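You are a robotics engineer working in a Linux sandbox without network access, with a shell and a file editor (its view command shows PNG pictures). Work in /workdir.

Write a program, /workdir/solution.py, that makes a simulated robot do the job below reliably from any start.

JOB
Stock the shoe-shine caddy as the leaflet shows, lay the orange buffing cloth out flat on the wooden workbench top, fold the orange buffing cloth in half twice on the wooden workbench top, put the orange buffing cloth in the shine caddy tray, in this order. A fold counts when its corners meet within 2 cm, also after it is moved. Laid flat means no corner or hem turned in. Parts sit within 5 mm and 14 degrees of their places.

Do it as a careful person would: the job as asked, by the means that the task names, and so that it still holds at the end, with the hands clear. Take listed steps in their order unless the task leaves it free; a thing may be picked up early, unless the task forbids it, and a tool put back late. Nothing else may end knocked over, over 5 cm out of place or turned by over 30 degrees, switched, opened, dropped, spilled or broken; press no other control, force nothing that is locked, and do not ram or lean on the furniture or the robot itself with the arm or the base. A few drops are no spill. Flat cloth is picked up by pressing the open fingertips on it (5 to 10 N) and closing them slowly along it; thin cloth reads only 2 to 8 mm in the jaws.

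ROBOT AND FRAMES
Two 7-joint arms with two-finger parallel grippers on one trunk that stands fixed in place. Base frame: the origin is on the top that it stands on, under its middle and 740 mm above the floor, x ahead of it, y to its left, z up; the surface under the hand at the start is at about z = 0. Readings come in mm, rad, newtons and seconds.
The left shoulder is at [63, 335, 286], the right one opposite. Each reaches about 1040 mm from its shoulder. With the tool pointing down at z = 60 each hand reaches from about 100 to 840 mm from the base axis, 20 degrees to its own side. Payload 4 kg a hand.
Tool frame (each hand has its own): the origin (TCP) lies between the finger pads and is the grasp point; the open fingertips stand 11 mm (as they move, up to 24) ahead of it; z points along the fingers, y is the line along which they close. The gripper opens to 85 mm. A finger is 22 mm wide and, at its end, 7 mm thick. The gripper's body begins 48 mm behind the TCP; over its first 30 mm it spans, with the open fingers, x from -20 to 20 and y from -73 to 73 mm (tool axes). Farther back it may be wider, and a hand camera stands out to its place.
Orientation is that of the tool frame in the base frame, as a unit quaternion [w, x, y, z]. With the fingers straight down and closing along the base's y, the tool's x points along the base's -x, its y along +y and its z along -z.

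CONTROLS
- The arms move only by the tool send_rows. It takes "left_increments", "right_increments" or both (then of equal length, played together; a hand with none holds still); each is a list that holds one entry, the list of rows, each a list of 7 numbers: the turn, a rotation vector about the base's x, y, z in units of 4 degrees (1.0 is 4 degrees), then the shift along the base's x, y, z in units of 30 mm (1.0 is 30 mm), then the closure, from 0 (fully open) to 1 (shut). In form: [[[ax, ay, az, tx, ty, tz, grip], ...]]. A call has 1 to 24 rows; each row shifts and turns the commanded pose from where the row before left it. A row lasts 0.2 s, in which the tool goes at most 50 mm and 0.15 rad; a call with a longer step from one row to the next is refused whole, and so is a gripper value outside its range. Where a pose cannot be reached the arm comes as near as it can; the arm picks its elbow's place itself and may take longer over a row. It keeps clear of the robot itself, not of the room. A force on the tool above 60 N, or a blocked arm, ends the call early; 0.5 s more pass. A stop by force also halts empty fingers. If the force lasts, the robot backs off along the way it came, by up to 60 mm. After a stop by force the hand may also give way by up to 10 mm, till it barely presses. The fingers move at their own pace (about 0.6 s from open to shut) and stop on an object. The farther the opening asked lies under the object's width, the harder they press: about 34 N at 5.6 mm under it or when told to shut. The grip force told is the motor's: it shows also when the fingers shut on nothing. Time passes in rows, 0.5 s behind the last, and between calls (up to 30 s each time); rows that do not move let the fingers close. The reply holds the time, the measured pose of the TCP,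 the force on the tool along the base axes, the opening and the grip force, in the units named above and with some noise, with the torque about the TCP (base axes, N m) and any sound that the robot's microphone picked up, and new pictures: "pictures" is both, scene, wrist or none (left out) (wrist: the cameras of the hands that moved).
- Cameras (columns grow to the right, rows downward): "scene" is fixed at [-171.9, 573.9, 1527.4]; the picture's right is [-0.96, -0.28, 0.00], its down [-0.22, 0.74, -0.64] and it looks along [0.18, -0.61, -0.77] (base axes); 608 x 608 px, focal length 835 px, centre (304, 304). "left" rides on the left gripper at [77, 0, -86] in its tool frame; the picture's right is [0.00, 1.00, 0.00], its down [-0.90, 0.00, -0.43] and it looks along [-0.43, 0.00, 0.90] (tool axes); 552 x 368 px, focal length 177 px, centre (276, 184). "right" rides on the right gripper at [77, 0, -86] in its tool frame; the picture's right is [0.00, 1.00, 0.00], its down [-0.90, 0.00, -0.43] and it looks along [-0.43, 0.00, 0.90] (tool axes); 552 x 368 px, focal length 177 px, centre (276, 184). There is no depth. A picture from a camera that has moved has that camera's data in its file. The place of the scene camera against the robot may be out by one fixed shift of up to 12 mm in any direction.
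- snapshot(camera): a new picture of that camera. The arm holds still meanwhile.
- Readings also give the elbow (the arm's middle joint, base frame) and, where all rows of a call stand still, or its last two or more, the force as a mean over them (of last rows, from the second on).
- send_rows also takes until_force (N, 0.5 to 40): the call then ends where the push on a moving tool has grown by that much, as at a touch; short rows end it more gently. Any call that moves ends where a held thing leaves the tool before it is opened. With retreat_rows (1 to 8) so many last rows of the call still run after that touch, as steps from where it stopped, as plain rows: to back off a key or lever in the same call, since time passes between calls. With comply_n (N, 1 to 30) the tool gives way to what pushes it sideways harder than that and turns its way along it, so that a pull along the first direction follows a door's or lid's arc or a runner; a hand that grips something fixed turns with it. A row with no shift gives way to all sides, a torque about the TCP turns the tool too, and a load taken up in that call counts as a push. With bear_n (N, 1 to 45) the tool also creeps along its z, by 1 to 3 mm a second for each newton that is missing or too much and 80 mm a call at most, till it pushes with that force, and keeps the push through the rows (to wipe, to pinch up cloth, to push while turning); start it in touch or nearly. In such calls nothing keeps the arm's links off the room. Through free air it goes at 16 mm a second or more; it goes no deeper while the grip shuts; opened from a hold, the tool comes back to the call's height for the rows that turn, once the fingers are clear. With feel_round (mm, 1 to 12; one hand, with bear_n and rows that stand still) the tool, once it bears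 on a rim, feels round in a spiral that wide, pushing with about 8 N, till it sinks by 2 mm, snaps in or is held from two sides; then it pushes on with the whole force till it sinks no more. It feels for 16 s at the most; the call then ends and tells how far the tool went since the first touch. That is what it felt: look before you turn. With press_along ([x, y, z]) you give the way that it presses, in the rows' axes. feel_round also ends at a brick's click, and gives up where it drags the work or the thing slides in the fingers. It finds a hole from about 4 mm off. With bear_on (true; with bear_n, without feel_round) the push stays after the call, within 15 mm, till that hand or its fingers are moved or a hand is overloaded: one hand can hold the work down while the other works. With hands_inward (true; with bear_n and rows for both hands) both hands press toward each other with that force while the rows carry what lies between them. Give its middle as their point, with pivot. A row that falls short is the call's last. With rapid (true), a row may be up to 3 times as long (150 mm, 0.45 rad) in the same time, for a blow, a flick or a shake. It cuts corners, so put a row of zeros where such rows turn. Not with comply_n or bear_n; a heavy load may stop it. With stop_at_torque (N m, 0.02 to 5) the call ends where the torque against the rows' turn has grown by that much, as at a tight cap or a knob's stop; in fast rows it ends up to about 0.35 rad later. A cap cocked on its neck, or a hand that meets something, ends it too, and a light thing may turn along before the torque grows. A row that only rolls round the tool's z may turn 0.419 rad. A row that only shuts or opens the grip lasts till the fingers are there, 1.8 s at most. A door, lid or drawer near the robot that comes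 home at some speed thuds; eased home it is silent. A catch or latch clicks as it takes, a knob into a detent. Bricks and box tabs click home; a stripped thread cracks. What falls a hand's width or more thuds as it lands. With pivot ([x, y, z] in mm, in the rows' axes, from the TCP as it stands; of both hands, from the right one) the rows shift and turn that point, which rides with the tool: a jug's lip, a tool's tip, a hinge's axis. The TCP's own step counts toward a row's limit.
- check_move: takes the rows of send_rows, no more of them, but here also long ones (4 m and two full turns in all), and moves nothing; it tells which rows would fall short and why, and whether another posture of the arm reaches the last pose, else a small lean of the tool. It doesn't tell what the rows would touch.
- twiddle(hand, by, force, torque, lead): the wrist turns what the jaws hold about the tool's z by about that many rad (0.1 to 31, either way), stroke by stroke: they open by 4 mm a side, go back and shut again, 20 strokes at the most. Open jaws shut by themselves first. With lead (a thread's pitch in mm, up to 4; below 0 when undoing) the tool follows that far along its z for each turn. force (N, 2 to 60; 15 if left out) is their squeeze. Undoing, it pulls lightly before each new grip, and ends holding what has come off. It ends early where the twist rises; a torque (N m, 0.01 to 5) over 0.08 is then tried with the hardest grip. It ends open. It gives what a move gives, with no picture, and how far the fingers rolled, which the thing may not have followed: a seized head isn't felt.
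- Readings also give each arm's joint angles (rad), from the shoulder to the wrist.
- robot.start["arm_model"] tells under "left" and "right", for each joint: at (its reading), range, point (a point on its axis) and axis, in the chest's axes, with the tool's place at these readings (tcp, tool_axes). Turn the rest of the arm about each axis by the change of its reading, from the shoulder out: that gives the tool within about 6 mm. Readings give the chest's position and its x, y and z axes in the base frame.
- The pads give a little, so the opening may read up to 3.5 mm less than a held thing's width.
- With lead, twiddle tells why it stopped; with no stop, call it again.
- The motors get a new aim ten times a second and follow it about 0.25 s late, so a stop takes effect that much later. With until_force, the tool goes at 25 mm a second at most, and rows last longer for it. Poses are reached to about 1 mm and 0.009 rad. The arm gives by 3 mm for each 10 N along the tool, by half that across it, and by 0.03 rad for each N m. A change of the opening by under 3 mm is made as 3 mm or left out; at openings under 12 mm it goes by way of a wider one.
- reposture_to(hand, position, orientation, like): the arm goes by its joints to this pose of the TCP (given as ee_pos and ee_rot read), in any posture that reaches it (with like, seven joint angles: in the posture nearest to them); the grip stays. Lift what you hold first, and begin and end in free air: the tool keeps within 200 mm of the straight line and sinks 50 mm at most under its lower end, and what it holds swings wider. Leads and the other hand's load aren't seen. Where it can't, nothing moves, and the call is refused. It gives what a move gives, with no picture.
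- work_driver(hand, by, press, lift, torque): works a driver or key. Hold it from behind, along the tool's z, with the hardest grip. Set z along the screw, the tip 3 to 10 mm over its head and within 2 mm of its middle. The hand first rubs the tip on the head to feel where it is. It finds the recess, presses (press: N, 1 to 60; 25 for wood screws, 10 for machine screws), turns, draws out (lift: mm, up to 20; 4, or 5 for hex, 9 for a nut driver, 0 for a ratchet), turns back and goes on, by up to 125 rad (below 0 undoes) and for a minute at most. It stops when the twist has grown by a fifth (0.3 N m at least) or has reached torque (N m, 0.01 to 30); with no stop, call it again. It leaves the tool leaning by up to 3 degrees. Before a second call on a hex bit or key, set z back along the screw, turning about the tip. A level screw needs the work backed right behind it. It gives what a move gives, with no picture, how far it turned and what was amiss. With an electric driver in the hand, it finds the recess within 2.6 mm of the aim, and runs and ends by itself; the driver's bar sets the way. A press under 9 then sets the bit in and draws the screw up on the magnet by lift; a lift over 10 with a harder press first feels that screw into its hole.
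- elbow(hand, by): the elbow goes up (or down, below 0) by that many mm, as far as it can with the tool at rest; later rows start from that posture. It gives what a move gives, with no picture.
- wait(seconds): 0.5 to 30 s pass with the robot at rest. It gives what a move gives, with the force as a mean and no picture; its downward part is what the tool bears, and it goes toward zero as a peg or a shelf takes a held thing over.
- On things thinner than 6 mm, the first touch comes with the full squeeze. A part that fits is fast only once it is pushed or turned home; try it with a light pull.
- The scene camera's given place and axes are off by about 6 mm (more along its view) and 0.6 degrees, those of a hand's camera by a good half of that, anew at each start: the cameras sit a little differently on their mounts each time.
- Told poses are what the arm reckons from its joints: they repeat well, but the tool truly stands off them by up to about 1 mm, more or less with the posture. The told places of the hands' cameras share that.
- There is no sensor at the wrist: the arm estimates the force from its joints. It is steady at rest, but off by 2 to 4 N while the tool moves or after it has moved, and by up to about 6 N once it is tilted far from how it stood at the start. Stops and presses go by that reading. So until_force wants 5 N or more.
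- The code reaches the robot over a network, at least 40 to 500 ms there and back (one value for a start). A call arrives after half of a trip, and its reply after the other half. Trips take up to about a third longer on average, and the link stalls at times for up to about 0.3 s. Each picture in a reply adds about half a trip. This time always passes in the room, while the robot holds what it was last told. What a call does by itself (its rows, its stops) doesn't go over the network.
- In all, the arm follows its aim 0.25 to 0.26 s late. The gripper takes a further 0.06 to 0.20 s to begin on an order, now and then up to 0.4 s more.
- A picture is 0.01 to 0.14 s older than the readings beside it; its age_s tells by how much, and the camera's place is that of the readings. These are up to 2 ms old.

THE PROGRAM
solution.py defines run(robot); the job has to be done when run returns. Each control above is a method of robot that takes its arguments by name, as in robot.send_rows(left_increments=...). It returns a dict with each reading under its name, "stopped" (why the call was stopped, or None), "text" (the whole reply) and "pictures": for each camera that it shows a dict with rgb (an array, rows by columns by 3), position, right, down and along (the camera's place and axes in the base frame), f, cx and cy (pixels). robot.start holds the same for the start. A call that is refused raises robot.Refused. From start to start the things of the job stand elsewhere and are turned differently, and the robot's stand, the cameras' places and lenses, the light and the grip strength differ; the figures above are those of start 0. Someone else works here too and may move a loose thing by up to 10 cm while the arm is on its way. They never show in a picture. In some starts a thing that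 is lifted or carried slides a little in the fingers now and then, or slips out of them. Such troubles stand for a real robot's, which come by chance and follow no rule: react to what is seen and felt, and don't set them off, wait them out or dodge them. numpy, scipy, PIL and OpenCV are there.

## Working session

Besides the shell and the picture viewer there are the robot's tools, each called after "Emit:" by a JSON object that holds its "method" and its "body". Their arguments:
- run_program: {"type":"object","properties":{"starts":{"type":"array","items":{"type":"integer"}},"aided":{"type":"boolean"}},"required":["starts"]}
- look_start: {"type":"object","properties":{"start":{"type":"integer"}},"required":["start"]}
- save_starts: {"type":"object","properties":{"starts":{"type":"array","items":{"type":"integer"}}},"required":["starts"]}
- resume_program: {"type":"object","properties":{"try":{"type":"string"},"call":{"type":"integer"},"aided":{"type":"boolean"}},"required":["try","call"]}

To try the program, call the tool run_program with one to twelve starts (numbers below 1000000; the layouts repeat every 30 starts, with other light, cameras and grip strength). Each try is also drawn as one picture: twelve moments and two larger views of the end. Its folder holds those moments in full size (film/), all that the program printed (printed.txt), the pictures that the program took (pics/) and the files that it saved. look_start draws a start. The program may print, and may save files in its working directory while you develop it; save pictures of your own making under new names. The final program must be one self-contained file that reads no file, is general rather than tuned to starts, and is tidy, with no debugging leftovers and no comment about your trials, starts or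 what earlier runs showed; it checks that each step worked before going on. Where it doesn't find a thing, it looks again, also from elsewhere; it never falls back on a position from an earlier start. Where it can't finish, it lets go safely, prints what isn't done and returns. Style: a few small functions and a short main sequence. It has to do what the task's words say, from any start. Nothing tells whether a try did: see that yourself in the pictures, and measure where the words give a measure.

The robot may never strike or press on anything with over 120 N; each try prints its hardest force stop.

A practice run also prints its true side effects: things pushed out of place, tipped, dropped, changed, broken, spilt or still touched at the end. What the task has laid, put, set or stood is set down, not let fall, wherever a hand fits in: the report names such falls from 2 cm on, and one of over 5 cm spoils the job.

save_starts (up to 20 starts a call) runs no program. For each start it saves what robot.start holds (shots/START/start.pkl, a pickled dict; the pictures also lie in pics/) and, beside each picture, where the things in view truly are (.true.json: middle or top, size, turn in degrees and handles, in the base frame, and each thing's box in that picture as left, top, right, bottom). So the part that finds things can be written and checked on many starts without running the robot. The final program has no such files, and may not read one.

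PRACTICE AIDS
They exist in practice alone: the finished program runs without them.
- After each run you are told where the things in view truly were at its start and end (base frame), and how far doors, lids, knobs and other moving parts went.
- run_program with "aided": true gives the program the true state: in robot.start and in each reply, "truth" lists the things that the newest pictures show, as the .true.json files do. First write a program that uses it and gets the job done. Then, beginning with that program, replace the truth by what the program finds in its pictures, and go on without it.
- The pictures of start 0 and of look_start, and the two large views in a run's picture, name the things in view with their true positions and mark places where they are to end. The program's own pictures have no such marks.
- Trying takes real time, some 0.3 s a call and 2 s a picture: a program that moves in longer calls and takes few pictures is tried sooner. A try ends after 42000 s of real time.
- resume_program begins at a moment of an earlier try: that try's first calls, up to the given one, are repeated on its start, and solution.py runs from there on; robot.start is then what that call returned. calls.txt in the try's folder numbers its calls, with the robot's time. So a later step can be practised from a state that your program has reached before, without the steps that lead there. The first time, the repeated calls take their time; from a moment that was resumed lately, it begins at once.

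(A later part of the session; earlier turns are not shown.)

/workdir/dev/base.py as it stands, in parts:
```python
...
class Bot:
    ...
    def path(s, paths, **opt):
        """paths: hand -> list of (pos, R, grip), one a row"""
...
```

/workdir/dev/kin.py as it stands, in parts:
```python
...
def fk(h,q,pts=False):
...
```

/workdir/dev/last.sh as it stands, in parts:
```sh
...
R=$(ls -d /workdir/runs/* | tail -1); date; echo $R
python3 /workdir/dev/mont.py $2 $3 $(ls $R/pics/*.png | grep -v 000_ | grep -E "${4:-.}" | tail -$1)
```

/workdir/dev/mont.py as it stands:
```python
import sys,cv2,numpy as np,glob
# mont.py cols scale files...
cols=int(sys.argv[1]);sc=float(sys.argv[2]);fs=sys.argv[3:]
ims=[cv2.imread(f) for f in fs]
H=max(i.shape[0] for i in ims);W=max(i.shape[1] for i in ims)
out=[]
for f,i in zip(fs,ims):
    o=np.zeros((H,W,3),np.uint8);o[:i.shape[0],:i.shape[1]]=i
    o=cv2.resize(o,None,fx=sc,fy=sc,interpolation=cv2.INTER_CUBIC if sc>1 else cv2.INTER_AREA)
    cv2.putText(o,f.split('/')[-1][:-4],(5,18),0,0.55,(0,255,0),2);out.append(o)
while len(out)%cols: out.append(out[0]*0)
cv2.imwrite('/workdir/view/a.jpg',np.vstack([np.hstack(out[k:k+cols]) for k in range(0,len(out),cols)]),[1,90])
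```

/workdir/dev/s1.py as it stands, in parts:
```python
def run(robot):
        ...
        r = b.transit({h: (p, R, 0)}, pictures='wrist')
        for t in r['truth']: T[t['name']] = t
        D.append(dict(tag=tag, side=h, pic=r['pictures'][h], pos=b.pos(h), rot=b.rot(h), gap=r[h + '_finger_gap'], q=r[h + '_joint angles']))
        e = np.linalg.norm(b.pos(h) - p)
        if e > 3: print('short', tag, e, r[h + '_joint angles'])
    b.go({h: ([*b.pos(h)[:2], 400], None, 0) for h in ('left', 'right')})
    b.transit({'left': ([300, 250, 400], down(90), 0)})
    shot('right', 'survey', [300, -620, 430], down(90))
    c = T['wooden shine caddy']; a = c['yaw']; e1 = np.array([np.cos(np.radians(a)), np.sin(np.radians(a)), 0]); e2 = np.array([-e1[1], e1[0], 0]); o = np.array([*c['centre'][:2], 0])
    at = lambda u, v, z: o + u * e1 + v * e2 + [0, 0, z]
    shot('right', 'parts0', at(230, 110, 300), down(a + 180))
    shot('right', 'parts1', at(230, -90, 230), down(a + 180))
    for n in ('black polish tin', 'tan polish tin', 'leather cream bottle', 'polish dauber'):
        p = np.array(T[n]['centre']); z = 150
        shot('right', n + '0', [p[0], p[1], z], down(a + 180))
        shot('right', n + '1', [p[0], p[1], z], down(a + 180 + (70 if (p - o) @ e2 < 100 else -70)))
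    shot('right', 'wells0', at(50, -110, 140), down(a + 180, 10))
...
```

```bash
cd /workdir
python3 - <<'E'
import pickle,numpy as np,sys
sys.path.insert(0,'dev')
from kin import *
for s in (6,3):
  D,T=pickle.load(open(f'runs/007_start{s}/data.pkl','rb'))
  for d in D[::1]:
    if d['tag'][:5] in('bench','wells','surve','parts'):
      P=fk(d['side'],d['q'],True)[2]
      print(s,d['tag'],d['side'],d['pos'].round(),np.round(d['q'],2),'elbow',P[3].round())
E
python3 dev/mont.py 3 0.9 runs/007_start6/film/10*.png runs/007_start6/film/11*.png $(ls runs/007_start6/pics/*left.png | tail -3) $(ls runs/007_start6/pics/*right.png | tail -1)
```

```text
6 survey right [ 300. -620.  430.] [-0.68  0.15  0.26  1.31 -0.04  1.69 -0.64] elbow [ 106. -374.  702.]
6 parts0 right [ 640. -643.  304.] [-0.49  1.09  0.1   0.03 -0.09  2.01 -0.31] elbow [ 387. -512.  478.]
6 parts1 right [ 509. -785.  231.] [-0.77  0.88  0.06  0.73 -0.04  1.53  0.03] elbow [ 289. -561.  553.]
6 wells0 right [ 366. -672.  139.] [-0.83  0.65  0.02  1.52  0.    1.14  0.06] elbow [ 228. -520.  622.]
6 wells1 right [ 333. -666.  171.] [-0.6   0.46  0.4   1.77 -0.21  0.96 -1.1 ] elbow [ 211. -441.  662.]
6 wells2 right [ 381. -630.  171.] [-0.97  0.48 -0.31  1.73  0.18  0.96  1.21] elbow [ 164. -491.  661.]
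6 bench0 left [250. 129. 420.] [ 1.03 -0.09  0.19  1.58  0.02  1.65  2.3 ] elbow [ 45. 365. 705.]
6 bench1 left [230. -99. 400.] [ 1.24  0.36  0.08  1.12 -0.03  1.67  1.97] elbow [114. 191. 679.]
6 bench2 left [ 199. -101.  400.] [ 1.47  0.34  0.33  1.16 -0.11  1.66  0.41] elbow [ 81. 189. 682.]
6 bench3 right [ 300. -251.  420.] [-0.44 -0.17 -0.6   1.61 -0.09  1.67 -0.15] elbow [  -9. -304.  700.]
6 bench4 right [ 230. -100.  399.] [-0.35 -0.12 -1.11  1.6  -0.1   1.59 -0.76] elbow [   5. -319.  703.]
3 survey right [ 300. -620.  430.] [-0.66  0.15  0.27  1.31 -0.04  1.69 -0.64] elbow [ 107. -374.  702.]
3 parts0 right [ 255. -764.  301.] [-0.95  0.41  0.32  1.37 -0.13  1.38 -0.31] elbow [ 155. -472.  670.]
3 parts1 right [  56. -766.  230.] [-1.3   0.38  0.4   1.66 -0.16  1.13  0.17] elbow [  97. -485.  675.]
3 wells0 right [  35. -585.  139.] [-1.33  0.28  0.41  2.21 -0.11  0.85  0.24] elbow [  83. -447.  689.]
3 wells1 right [  17. -555.  171.] [-1.12  0.01  0.66  2.37 -0.01  0.76 -1.18] elbow [  57. -339.  707.]
3 wells2 right [  74. -565.  171.] [-1.01  0.03  0.52  2.35 -0.02  0.76  1.38] elbow [  63. -347.  706.]
3 bench0 left [250. 130. 420.] [ 1.07 -0.1   0.22  1.59  0.03  1.65  2.3 ] elbow [ 46. 368. 705.]
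3 bench1 left [ 230. -100.  399.] [ 1.26  0.36  0.12  1.11 -0.04  1.67  1.98] elbow [111. 188. 679.]
3 bench2 left [ 200. -100.  401.] [ 1.5   0.34  0.38  1.16 -0.12  1.66  0.42] elbow [ 76. 189. 682.]
3 bench3 right [ 299. -251.  420.] [-0.44 -0.17 -0.58  1.61 -0.09  1.66 -0.15] elbow [ -10. -305.  700.]
3 bench4 right [230. -99. 400.] [-0.37 -0.12 -1.13  1.6  -0.1   1.6  -0.76] elbow [   6. -318.  703.]
```

View /workdir/view/a.jpg

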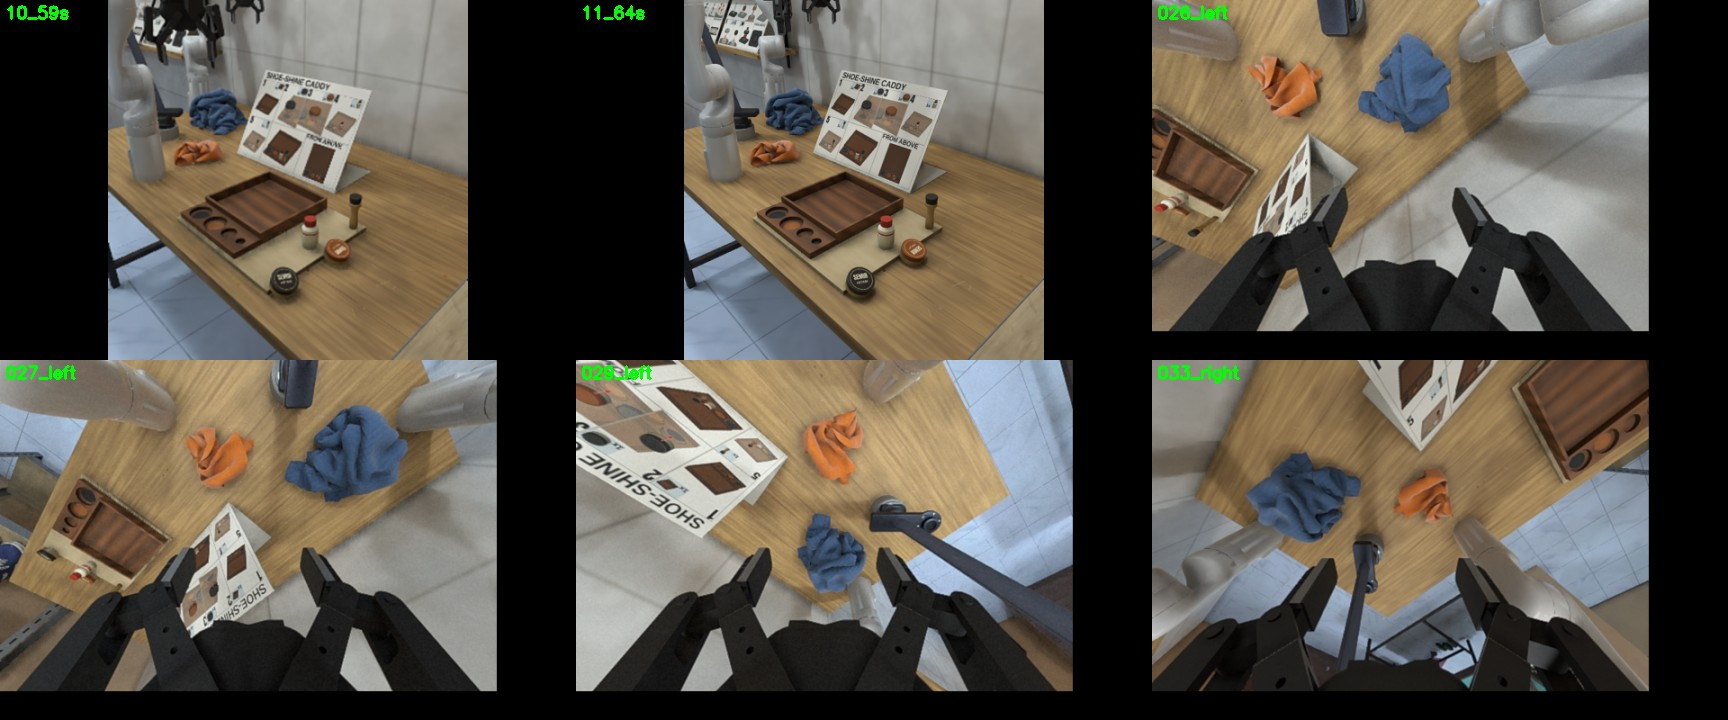

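```bash
cd /workdir
cat > dev/rect.py <<'E'
import pickle,numpy as np,cv2
def load(s): return pickle.load(open(f'/workdir/runs/007_start{s}/data.pkl','rb'))
def rect(P,o,e1,e2,n,s,z):
    I,J=np.meshgrid(np.arange(n[0]),np.arange(n[1]))
    X=np.array([o[0],o[1],z])+((I-n[0]/2)*s)[...,None]*e1+((n[1]/2-J)*s)[...,None]*e2
    d=X-P['position'];w=np.maximum(d@P['along'],1)
    return cv2.remap(P['rgb'],(P['cx']-.5+P['f']*(d@P['right'])/w).astype('f4'),(P['cy']-.5+P['f']*(d@P['down'])/w).astype('f4'),cv2.INTER_CUBIC)[:,:,::-1].copy()
def proj(P,X):
    d=np.array(X,float)-P['position'];z=d@P['along'];return np.stack([P['cx']-.5+P['f']*(d@P['right'])/z,P['cy']-.5+P['f']*(d@P['down'])/z],-1)
E
python3 - <<'E'
import sys;sys.path.insert(0,'dev')
from rect import *
out=[]
for s in (1,3,14,16):
    D,T=load(s)
    row=[]
    for d in D:
        if d['tag'] in('wells0','wells1'):
            im=rect(d['pic'],(45,-535),np.array([0,-1,0]),np.array([1,0,0]),(780,360),1/3,30)
            for u in range(-120,121,20): cv2.line(im,(390+3*u,350),(390+3*u,360),(0,255,0)); cv2.putText(im,str(u),(380+3*u,345),0,.35,(0,255,0))
            for v in range(0,101,20): cv2.line(im,(0,180-3*(v-45)),(10,180-3*(v-45)),(0,255,0)); cv2.putText(im,str(v-145),(12,183-3*(v-45)),0,.35,(0,255,0))
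            row.append(im)
    out.append(np.hstack(row))
cv2.imwrite('view/a.jpg',np.vstack(out[:3]))
E
```

```text
(no output)
```

View /workdir/view/a.jpg

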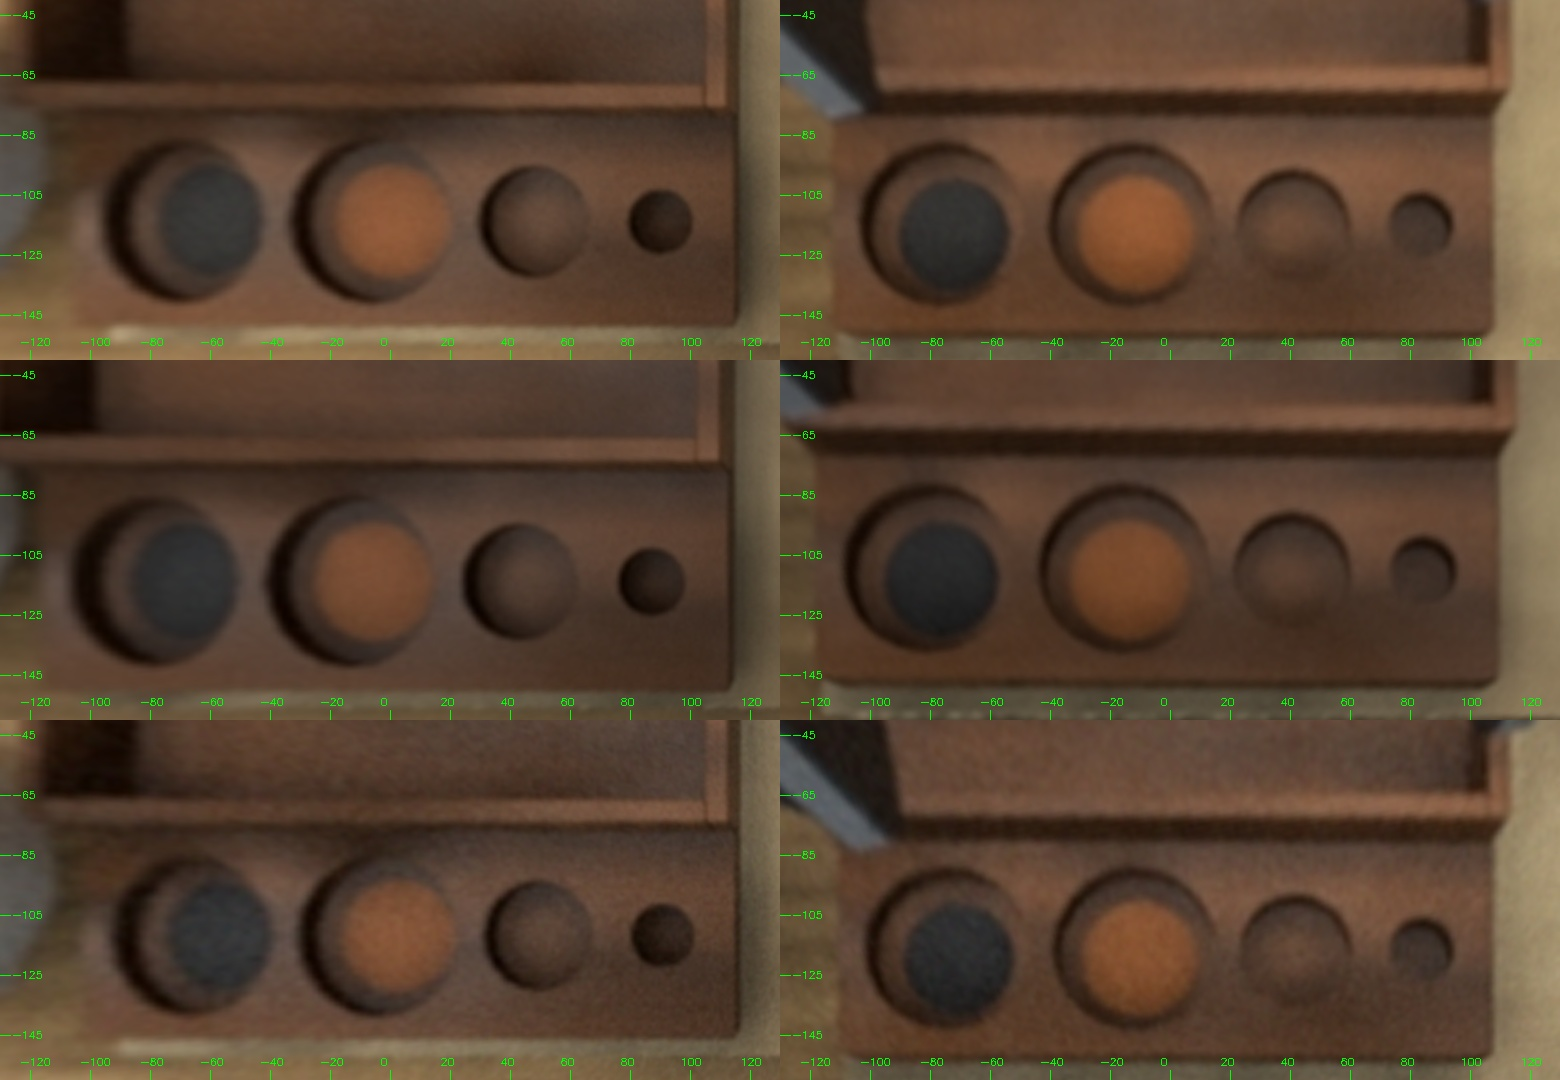

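```bash
cd /workdir; python3 - <<'E'
import sys;sys.path.insert(0,'dev')
from rect import *
out=[]
for s in (1,3,14):
    D,T=load(s)
    d=[d for d in D if d['tag']=='parts1'][0];P=d['pic']
    k=4;im=cv2.resize(P['rgb'][190:330,150:400,::-1],None,fx=k,fy=k,interpolation=cv2.INTER_CUBIC)
    im=(255*(im/255.)**0.6).astype(np.uint8)
    for sg in(1,-1):
      for X in ([11,42.6,11],[11,49.6,11],[-11,42.6,11],[-11,42.6,-26],[11,42.6,-26],[11,49.6,-26]):
        q=proj(P,d['pos']+d['rot']@(np.array(X)*[1,sg,1]));cv2.circle(im,tuple(((q+.5-[150,190])*k).astype(int)),2,(0,0,255),-1)
    out.append(im)
A=np.vstack(out[:2])
rows=[]
for s in (1,3,14,18,26,2):
    D,T=load(s);row=[]
    for n in ('black polish tin','tan polish tin','leather cream bottle','polish dauber'):
        d=[d for d in D if d['tag']==n+'0'][0];P=d['pic'];c=proj(P,T[n]['centre']);k=1.7
        row.append(cv2.warpAffine(P['rgb'][:,:,::-1],np.array([[k,0,95-k*c[0]],[0,k,93-k*c[1]]]),(190,186),flags=cv2.INTER_CUBIC))
    rows.append(np.hstack(row))
B=np.vstack(rows)
cv2.imwrite('view/a.jpg',np.hstack([A[:1116],B]),[1,93])
E
```

```text
(no output)
```

View /workdir/view/a.jpg

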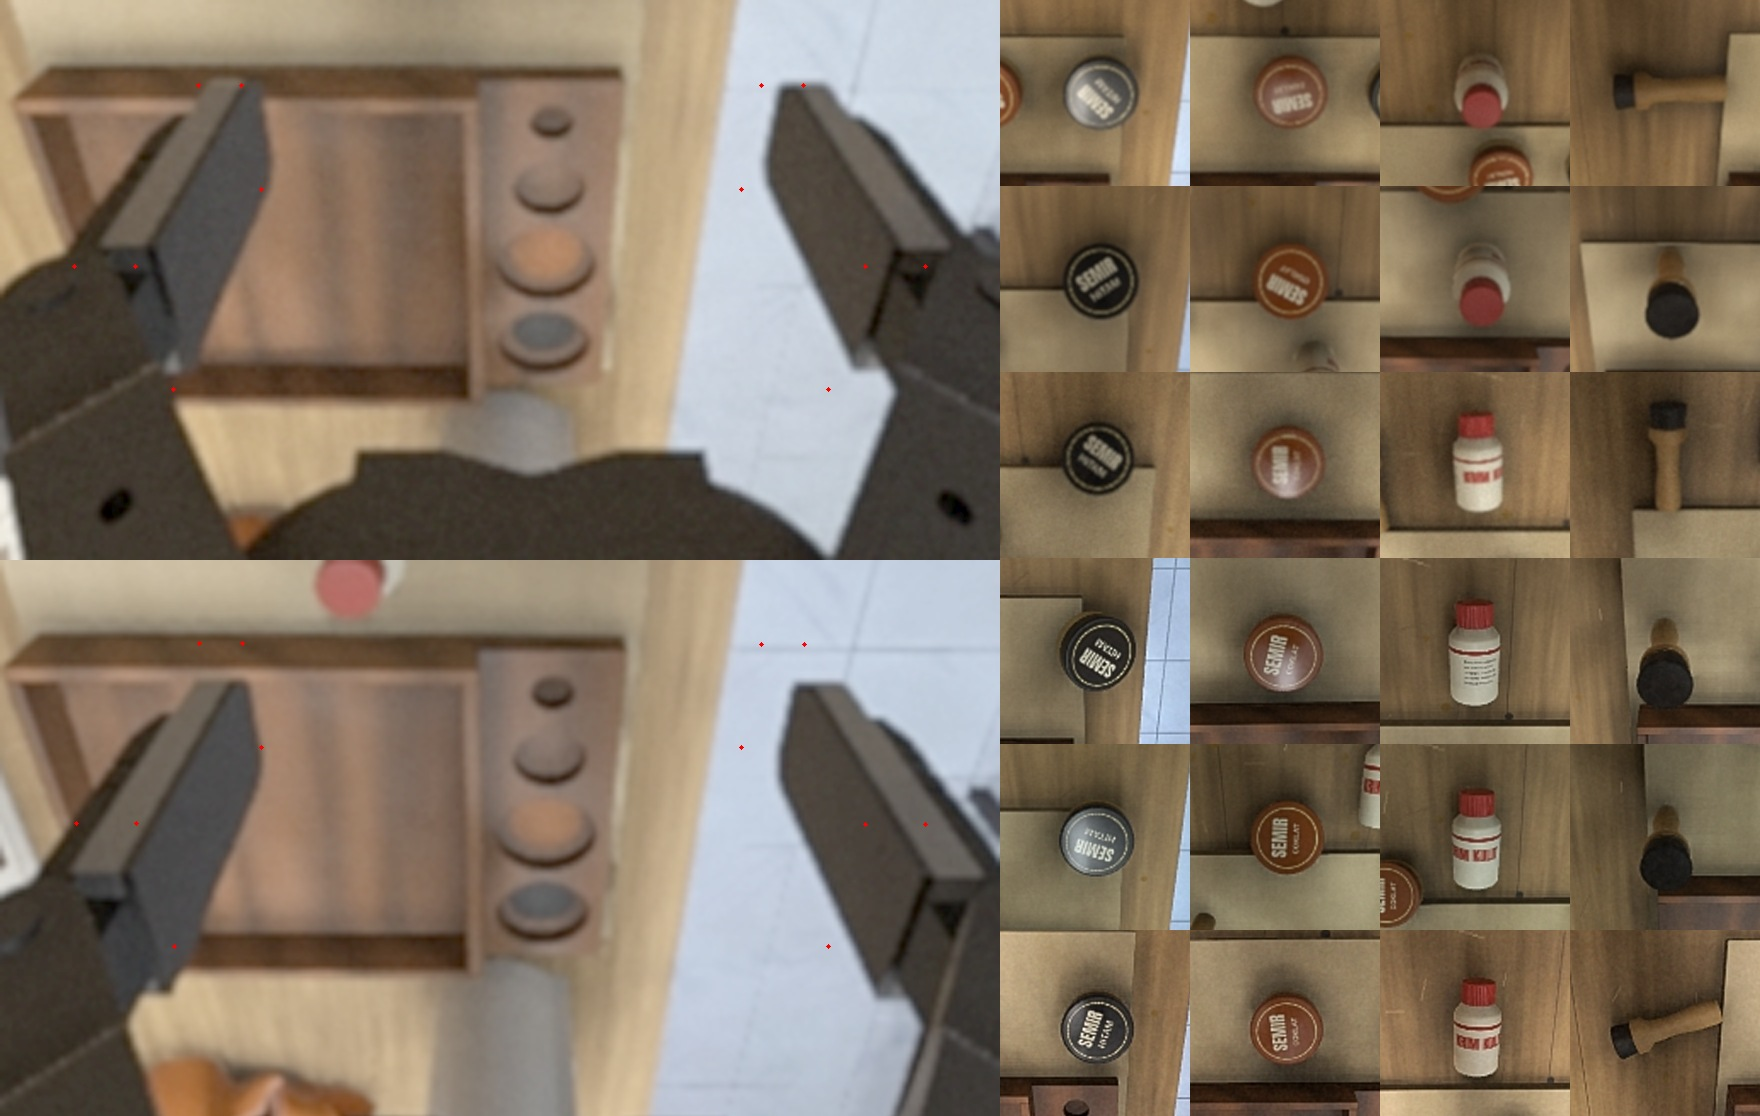

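```bash
cd /workdir; cat > dev/p1_view.py <<'E'
# ---------------------------------------------------------------- geometry and pictures

def unit(v):
    v = np.asarray(v, float)
    return v / np.maximum(np.linalg.norm(v, axis=-1, keepdims=True), 1e-9)


def turn(rotvec):
    return Rotation.from_rotvec(rotvec).as_matrix()


def heading(angle):
    return np.array([np.cos(angle), np.sin(angle), 0.0])


def bearing(v):
    return np.arctan2(v[1], v[0])


def at_height(point, z):
    return np.array([point[0], point[1], z], float)


class Frame:
    """A place on the bench: an origin and a turn about the vertical."""

    def __init__(self, x, y, yaw):
        self.origin, self.yaw, self.axes = np.array([x, y, 0.0]), yaw, turn(UP * yaw)

    def world(self, local):
        return np.asarray(local, float) @ self.axes.T + self.origin

    def local(self, world):
        return (np.asarray(world, float) - self.origin) @ self.axes


class View:
    """A picture and its camera; mount is the camera's shift and turn against its told place."""

    def __init__(self, picture, mount=np.zeros(6)):
        told = np.array([picture['right'], picture['down'], picture['along']], float)
        self.picture, self.f = picture, picture['f']
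        self.rgb = picture['rgb']
        self.middle = np.array([picture['cx'], picture['cy']]) - 0.5
        self.axes = turn(mount[3:]) @ told
        self.eye = picture['position'] + mount[:3] @ told

    def project(self, points):
        d = (np.asarray(points, float) - self.eye) @ self.axes.T
        return self.middle + self.f * d[..., :2] / np.maximum(d[..., 2:], 1.0)

    def ray(self, pixel):
        d = (np.asarray(pixel, float) - self.middle) / self.f
        return unit(d @ self.axes[:2] + self.axes[2])

    def on_level(self, pixel, z):
        ray = self.ray(pixel)
        return self.eye + ray * (z - self.eye[2]) / np.minimum(ray[..., 2:], -1e-3)


def sample(image, pixels):
    """The image's values at the pixels (any array of column, row pairs); zero outside it."""
    flat = np.asarray(pixels, np.float32).reshape(-1, 2)
    padded = np.resize(flat, (len(flat) // 1024 + 1, 1024, 2))
    values = cv2.remap(image, padded, None, cv2.INTER_LINEAR)
    return values.reshape(-1, *image.shape[2:])[:len(flat)].reshape(pixels.shape[:-1] + image.shape[2:])


def line(a, b, count):
    """Points along a straight edge, each with its direction."""
    a, b = np.array(a, float), np.array(b, float)
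    share = (np.arange(count)[:, None] + 0.5) / count
    return np.stack([a + share * (b - a), np.tile(unit(b - a), (count, 1))], 1)


def circle(centre, radius, count):
    """Points round a level circle, each with its direction."""
    angle = np.arange(count) * 2 * np.pi / count
    out = np.stack([np.cos(angle), np.sin(angle), 0 * angle], 1)
    return np.stack([centre + radius * out, np.cross(UP, out)], 1)


def placed(edges, axes, origin):
    moved = edges @ axes.T
    moved[:, 0] += origin
    return moved


def nearest_edges(image, pixels, normals, reach):
    """How far along each normal the clearest edge lies, and how strong it is."""
    steps = np.arange(-reach - 1, reach + 1.01, 0.5)
    along = normals[:, ::-1] * [1, -1]
    lines = pixels[:, None] + steps[:, None] * normals[:, None]
    profile = sum(sample(image, lines + side * along[:, None]) for side in (-1, 0, 1)) / 3
    slope = np.linalg.norm(profile[:, 2:] - profile[:, :-2], axis=-1)
    peak = (slope[:, 1:-1] >= slope[:, :-2]) & (slope[:, 1:-1] >= slope[:, 2:])
    merit = slope[:, 1:-1] * peak * np.exp(-0.7 * (steps[2:-2] / reach) ** 2)
    rows, best = np.arange(len(pixels)), merit.argmax(1) + 1
    before, top, after = slope[rows, best - 1], slope[rows, best], slope[rows, best + 1]
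    shift = np.clip(0.25 * (before - after) / np.minimum(before - 2 * top + after, -1e-6), -0.5, 0.5)
    return steps[best + 1] + shift, top * (merit.max(1) > 0)


def fit_edges(outline, guess, spread, images, reaches):
    """Moves a model till its outline lies on the edges in the images.

    outline(x) gives, for each image, the pixels of the edge points and of their neighbours along
    the edge, and which of them can be seen. Returns x and the share of the outline that is borne out.
    """
    guess, spread = np.array(guess, float), np.array(spread, float)
    x = guess.copy()
    for reach in reaches:
        drawn = outline(x)
        normals = [unit(ends[:, 1] - ends[:, 0])[:, ::-1] * [1, -1] for ends, _ in drawn]
        found = [nearest_edges(image, ends[:, 0], normal, reach)
                 for image, (ends, _), normal in zip(images, drawn, normals)]
        offset, strength = np.concatenate(found, axis=1)
        seen, normals = np.concatenate([seen for _, seen in drawn]), np.concatenate(normals)

        def across(state):
            return (np.concatenate([ends[:, 0] for ends, _ in outline(state)]) * normals).sum(1)

        now = across(x)
        slopes = np.stack([(across(x + 0.01 * step) - now) / 0.01 for step in np.diag(spread)], 1)
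        trust, step = seen * np.clip(strength / EDGE_STRENGTH, 0, 1) ** 2, np.zeros(len(x))
        for _ in range(5):
            weight = trust / (1 + ((offset - slopes @ step) / (0.25 * reach)) ** 2)
            step = np.linalg.solve(slopes.T @ (slopes * weight[:, None]) + 4 * np.eye(len(x)),
                                   slopes.T @ (weight * offset) - 4 * (x - guess) / spread)
        x = x + step * spread
    agreed = trust * np.exp(-(offset - slopes @ step) ** 2)
    return x, agreed.sum() / max(seen.sum(), 1)


def drawn_in(view, edges):
    return view.project(np.stack([edges[:, 0], edges[:, 0] + edges[:, 1]], 1))


def edge_image(rgb):
    """A smoothed picture in which edges in the shade count nearly as much as those in the light."""
    return cv2.GaussianBlur(np.sqrt(rgb.astype(np.float32) + 10), (0, 0), 0.6)

E
cat > dev/p0_head.py <<'E'
"""Stocks the shoe-shine caddy, then lays the buffing cloth flat, folds it twice and puts it in the tray.

Lengths are in mm and angles in rad, in the robot's base frame unless a name says otherwise.
"""
from itertools import combinations, product

import cv2
import numpy as np
from scipy import ndimage
from scipy.spatial.transform import Rotation

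UP = np.array([0.0, 0.0, 1.0])
EDGE_STRENGTH = 0.5


E
cat > dev/t_cal.py <<'E'
import sys;sys.path.insert(0,'/workdir/dev')
from rect import load
for f in('p0_head','p1_view'): exec(open(f'/workdir/dev/{f}.py').read())
SS=[1,2,3,6,12,14,16,18,20,22,23,26]
def finger_edges(g=42.6,t=7,tip=11,w=11):
    return np.concatenate([line(np.array(a)*[1,s,1],np.array(b)*[1,s,1],n) for s in(1,-1) for a,b,n in
      (((w,g+1,tip),(w,g+t-1,tip),8),((w-2,g,tip),(2-w,g,tip),12),((-w,g,tip-2),(-w,g,-22),20),((w,g+t,tip-1),(w,g+t,tip-6),5))])
def caddy_edges(g):
    u1,u2,u3,u4,v,r1,r3,r4,rd,zt,zf,vw,wt=g
    E=[circle([u,v,zt],r,n) for u,r,n in((u1,r1,36),(u2,r1,36),(u3,r3,28),(u4,r4,20))]+[circle([u,v,zf],rd,30) for u in(u1,u2)]
    E+=[line([-105,-146,zt],[105,-146,zt],20),line([112,-140,zt],[112,vw-5,zt],8),line([112,vw+5,44],[112,140,44],16),line([-100,vw,44],[100,vw,44],16),line([-100,vw+wt,44],[100,vw+wt,44],16),line([112-wt,vw+12,44],[112-wt,130,44],16)]
    return np.concatenate(E)
G0=np.array([-74,-11,42,87,-113,28,19,11,19.5,28,18.5,-75,7.])
GS=[];M={}
for s in SS:
    D,T=load(s);R=[d for d in D if d['side']=='right']
    bright=np.percentile([d['pic']['rgb'] for d in R[:5]],100,axis=0)
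    d=R[2];E=placed(finger_edges(),d['rot'],d['pos'])
    out=lambda x:[(drawn_in(View(d['pic'],np.r_[x,0,0,0]),E),np.ones(len(E)))]
    img=edge_image(bright)
    x,q=max((fit_edges(out,g,[5,5,5],[img],[6,4,3,2,2]) for g in product((-4,4),(-4,4),(0,))),key=lambda r:r[1])
    V=[d for d in R if d['tag'][:5] in('wells','parts')]
    c=T['wooden shine caddy'];F=Frame(*c['centre'][:2],np.radians(c['yaw']))
    def out2(p):
        F2=Frame(F.origin[0]+p[6],F.origin[1]+p[7],F.yaw+p[8])
        E2=placed(caddy_edges(p[9:]),F2.axes,F2.origin);o=[]
        for v in V:
            e=drawn_in(View(v['pic'],p[:6]),E2);o.append((e,(e[:,0,1]<205)&(e[:,0,1]>5)&(e[:,0,0]>5)&(e[:,0,0]<546)))
        return o+[(drawn_in(View(d['pic'],p[:6]),E),np.ones(len(E)))]
    p,q2=fit_edges(out2,np.r_[x,0,0,0,0,0,0,G0],np.r_[3,3,3,.008,.008,.008,.5,.5,.002,np.ones(13)*2],[edge_image(v['pic']['rgb']) for v in V]+[img],[4,3,2,2,1.5])
    print(s,x.round(1),round(q,2),'|',p[:3].round(1),np.degrees(p[3:6]).round(2),p[6:8].round(1),round(q2,2));GS.append(p[9:]);M[s]=p[:6]
print(np.median(GS,0).round(1));print(np.std(GS,0).round(1))
import pickle;pickle.dump(M,open('/workdir/dev/mounts.pkl','wb'))
E
time python3 dev/t_cal.py
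```

```text
1 [-2.8  3.1  1.7] 0.7 | [-2.5  3.2  1.5] [-0.15  0.14  0.01] [0.  0.1] 0.79
2 [-1.1 -2.5 -3.1] 0.68 | [-0.6 -1.1 -5.2] [-0.12  0.22 -0.06] [ 0.2 -0.2] 0.91
3 [-2.9 -4.2  6.7] 0.47 | [-2.5 -2.4  7.1] [0.04 0.24 0.13] [0.2 0.2] 0.78
6 [-1.9 -5.8 -3.1] 0.53 | [-2.3 -6.7 -2.5] [ 0.39 -0.39 -0.3 ] [ 0.2 -0.1] 0.46
12 [-2.8  0.9  3.7] 0.76 | [-2.1  0.7  3.6] [ 0.21  0.25 -0.21] [0.2 0.3] 0.85
14 [-1.   4.1  0.4] 0.54 | [0.  5.3 0. ] [-0.15  0.4   0.09] [0.2 0.3] 0.76
16 [-2.5 -1.4  3.7] 0.74 | [-2.4 -1.5  3.5] [-0.23  0.11  0.07] [0.1 0.2] 0.83
18 [-4.7 -4.2 -1.5] 0.6 | [-4.8 -4.5  0.3] [ 0.34 -0.38 -0.25] [ 0.1 -0.2] 0.49
20 [-2.3 -4.8 -4.8] 0.51 | [-1.8 -3.9 -3.3] [ 0.13 -0.25 -0.18] [-0.  -0.1] 0.48
22 [ 1.7 -1.2  1.2] 0.75 | [ 1.6 -1.2  1.1] [-0.13  0.06  0.15] [ 0.2 -0.2] 0.86
23 [-2.2 -1.8 -1.1] 0.72 | [-2.1 -1.2 -1.8] [-0.4   0.13  0.13] [0.4 0.1] 0.76
26 [-1.1 -0.1 -0.4] 0.78 | [-1.2 -0.3 -0.5] [ 0.16 -0.03 -0.04] [-0.   0.1] 0.87
[ -74.   -10.5   43.9   86.8 -110.5   27.8   18.8   10.8   19.8   28.
   19.1  -74.8    6.9]
[0.5 0.9 0.9 0.3 0.8 0.5 0.3 0.1 0.3 0.2 0.3 0.6 0.3]
real	0m1.915s
user	0m1.995s
sys	0m0.081s
```

```bash
cd /workdir; sed -i 's/^G0=.*/G0=np.array([-74,-10.5,43.9,86.8,-110.5,27.8,18.8,10.8,19.8,28,19,-74.8,7.])/; s/np.ones(13)\*2\]/np.ones(13)*.7]/; s/\[4,3,2,2,1.5\])/[5,4,3,3,2,2,1.5])/' dev/t_cal.py
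cat >> dev/t_cal.py <<'E'
E
python3 - <<'E'
s=open('/workdir/dev/t_cal.py').read()
s=s.replace("    print(s,x.round(1)","""    if s in(6,2):
        row=[]
        for v,(e,sn) in list(zip(V+[d],out2(p)))[2:]:
            k=2;im=cv2.resize((v['pic']['rgb'] if v is not d else bright.astype('u1'))[:,:,::-1],None,fx=k,fy=k,interpolation=cv2.INTER_CUBIC)
            for a in e[sn>0,0]: cv2.circle(im,tuple(((a+.5)*k).astype(int)),1,(0,255,0),-1)
            row.append(im[:560,330:770] if v is d else im[:560,330:770])
        OUT.append(np.hstack(row))
    print(s,x.round(1)""").replace("GS=[];","OUT=[];GS=[];")+"cv2.imwrite('/workdir/view/a.jpg',np.vstack(OUT))"
exec(s)
E
```

```text
1 [-2.8  3.1  1.7] 0.7 | [-2.6  3.1  1.4] [-0.15  0.14  0.01] [-0.1  0.2] 0.79
2 [-1.1 -2.5 -3.1] 0.68 | [-0.6 -1.1 -5.2] [-0.12  0.22 -0.05] [ 0.2 -0.3] 0.91
3 [-2.9 -4.2  6.7] 0.47 | [-2.5 -2.4  7.1] [0.05 0.25 0.13] [0.2 0.2] 0.78
6 [-1.9 -5.8 -3.1] 0.53 | [ 1.4 -3.6  7.9] [ 0.25 -0.47 -0.09] [0.2 0.3] 0.78
12 [-2.8  0.9  3.7] 0.76 | [-2.1  0.7  3.7] [ 0.22  0.23 -0.19] [0.4 0.3] 0.85
14 [-1.   4.1  0.4] 0.54 | [-0.1  5.2 -0.3] [-0.11  0.38  0.07] [0.2 0.6] 0.76
16 [-2.5 -1.4  3.7] 0.74 | [-2.4 -1.5  3.5] [-0.23  0.11  0.07] [0.1 0.2] 0.84
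18 [-4.7 -4.2 -1.5] 0.6 | [-2.5 -2.1  6.1] [ 0.26 -0.32 -0.1 ] [0.2 0.1] 0.58
20 [-2.3 -4.8 -4.8] 0.51 | [ 1.2 -0.4  5.5] [-0.04 -0.24  0.03] [-0.   0.3] 0.79
22 [ 1.7 -1.2  1.2] 0.75 | [ 1.6 -1.1  1. ] [-0.16  0.06  0.15] [ 0.3 -0.4] 0.85
23 [-2.2 -1.8 -1.1] 0.72 | [-2.1 -1.2 -1.8] [-0.4   0.13  0.13] [0.3 0.1] 0.76
26 [-1.1 -0.1 -0.4] 0.78 | [-1.2 -0.5 -0.3] [ 0.21 -0.03 -0.03] [-0.1  0.2] 0.87
[ -74.   -10.5   44.1   86.9 -110.4   27.8   18.9   10.8   19.8   28.
   19.1  -74.7    7. ]
[0.2 0.1 0.1 0.1 0.2 0.1 0.1 0.1 0.1 0.1 0.  0.1 0.1]
```

View /workdir/view/a.jpg

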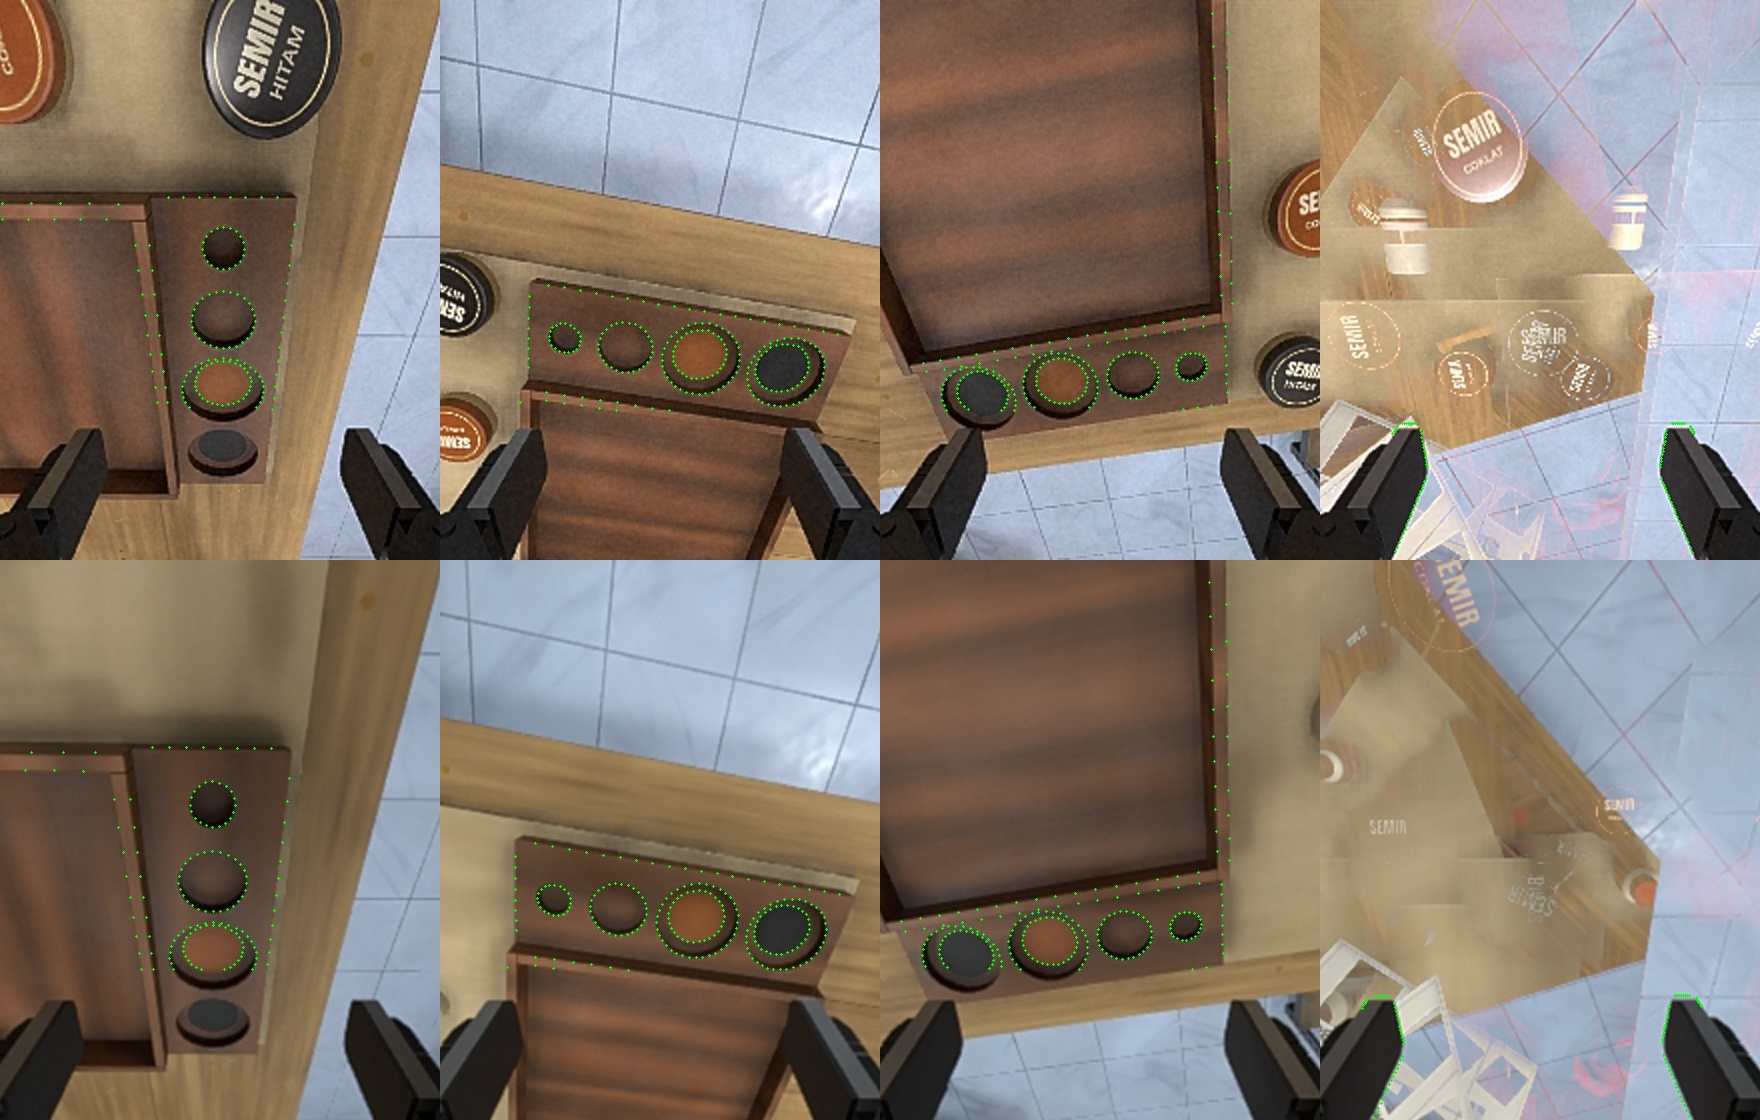

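```bash
cd /workdir
cat > dev/t_prof.py <<'E'
import sys,pickle;sys.path.insert(0,'/workdir/dev')
from rect import load
for f in('p0_head','p1_view'): exec(open(f'/workdir/dev/{f}.py').read())
M=pickle.load(open('/workdir/dev/mounts.pkl','rb'))
def side(s,tag,name,lying):
    D,T=load(s);t=T[name];d=[d for d in D if d['tag']==tag][0];V=View(d['pic'],M[s]);c=np.array(t['centre'])
    return V,c,t
out=[]
def strip(V,c,ax,H):
    e=unit(np.cross(ax,V.eye-c));I,J=np.meshgrid(np.arange(-32,32,.2),np.arange(H/2+8,-H/2-8,-.2)[:520])
    im=cv2.remap(V.rgb,V.project(c+I[...,None]*e+J[...,None]*ax).astype('f4'),None,cv2.INTER_CUBIC)[:,:,::-1]
    im=(255*(im/255.)**.7).astype('u1');o=np.zeros((520,320,3),'u1');o[:len(im)]=im
    for h in range(0,H+1,10): y=int((H+8-h)*5);cv2.line(o,(0,y),(14,y),(0,255,0));cv2.putText(o,str(h),(16,y+4),0,.4,(0,255,0))
    for r in range(-20,21,10): cv2.line(o,(160+5*r,0),(160+5*r,10),(0,255,0))
    return o
for s,n,ax,H in((26,'leather cream bottle',[1,0,0],71),(18,'leather cream bottle',[-1,0,0],71),(14,'polish dauber',None,86),(2,'polish dauber',None,86),(12,'polish dauber',None,86),(16,'polish dauber',None,86)):
    V,c,t=side(s,n+'1',n,1);print(t)
    if ax is None:
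        # head = darkest direction
        best=min(np.arange(0,360,1.),key=lambda a:sample(V.rgb.astype('f4'),V.project(c+[0,0,1]+np.array([heading(np.radians(a))*35+np.cross(UP,heading(np.radians(a)))*k for k in range(-14,15)]))).mean())
        print(best);ax=heading(np.radians(best))*np.cos(.06)+UP*.06
    else:
        ax=min((heading(np.radians(a)) for a in range(360)),key=lambda a:sample(V.rgb.astype('f4')[:,:,1]/(V.rgb[:,:,0]+1.).astype('f4'),V.project(c+np.array([a*28+np.cross(UP,a)*k for k in range(-14,15)]))).mean())
    out.append(strip(V,c,unit(ax),H))
cv2.imwrite('/workdir/view/a.jpg',np.hstack(out))
E
python3 dev/t_prof.py
```

```text
{'name': 'leather cream bottle', 'centre': [136.0, -829.0, 18.0], 'size': [36.0, 36.0, 71.0], 'yaw': 179.0, 'tilt': 90, 'foot_top_z': [-3.0, 39.0]}
{'name': 'leather cream bottle', 'centre': [128.0, -834.0, 18.0], 'size': [36.0, 36.0, 71.0], 'yaw': 0.0, 'tilt': 90, 'foot_top_z': [-7.0, 43.0]}
{'name': 'polish dauber', 'centre': [269.0, -810.0, 13.0], 'size': [28.0, 28.0, 86.0], 'yaw': 177.0, 'tilt': 86, 'foot_top_z': [-10.0, 35.0]}
271.0
{'name': 'polish dauber', 'centre': [668.0, -535.0, 13.0], 'size': [28.0, 28.0, 86.0], 'yaw': -27.0, 'tilt': 86, 'foot_top_z': [-6.0, 32.0]}
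61.0
{'name': 'polish dauber', 'centre': [691.0, -554.0, 13.0], 'size': [28.0, 28.0, 86.0], 'yaw': -67.0, 'tilt': 86, 'foot_top_z': [-6.0, 32.0]}
43.0
{'name': 'polish dauber', 'centre': [343.0, -697.0, 13.0], 'size': [28.0, 28.0, 86.0], 'yaw': 70.0, 'tilt': 86, 'foot_top_z': [-6.0, 32.0]}
0.0
```

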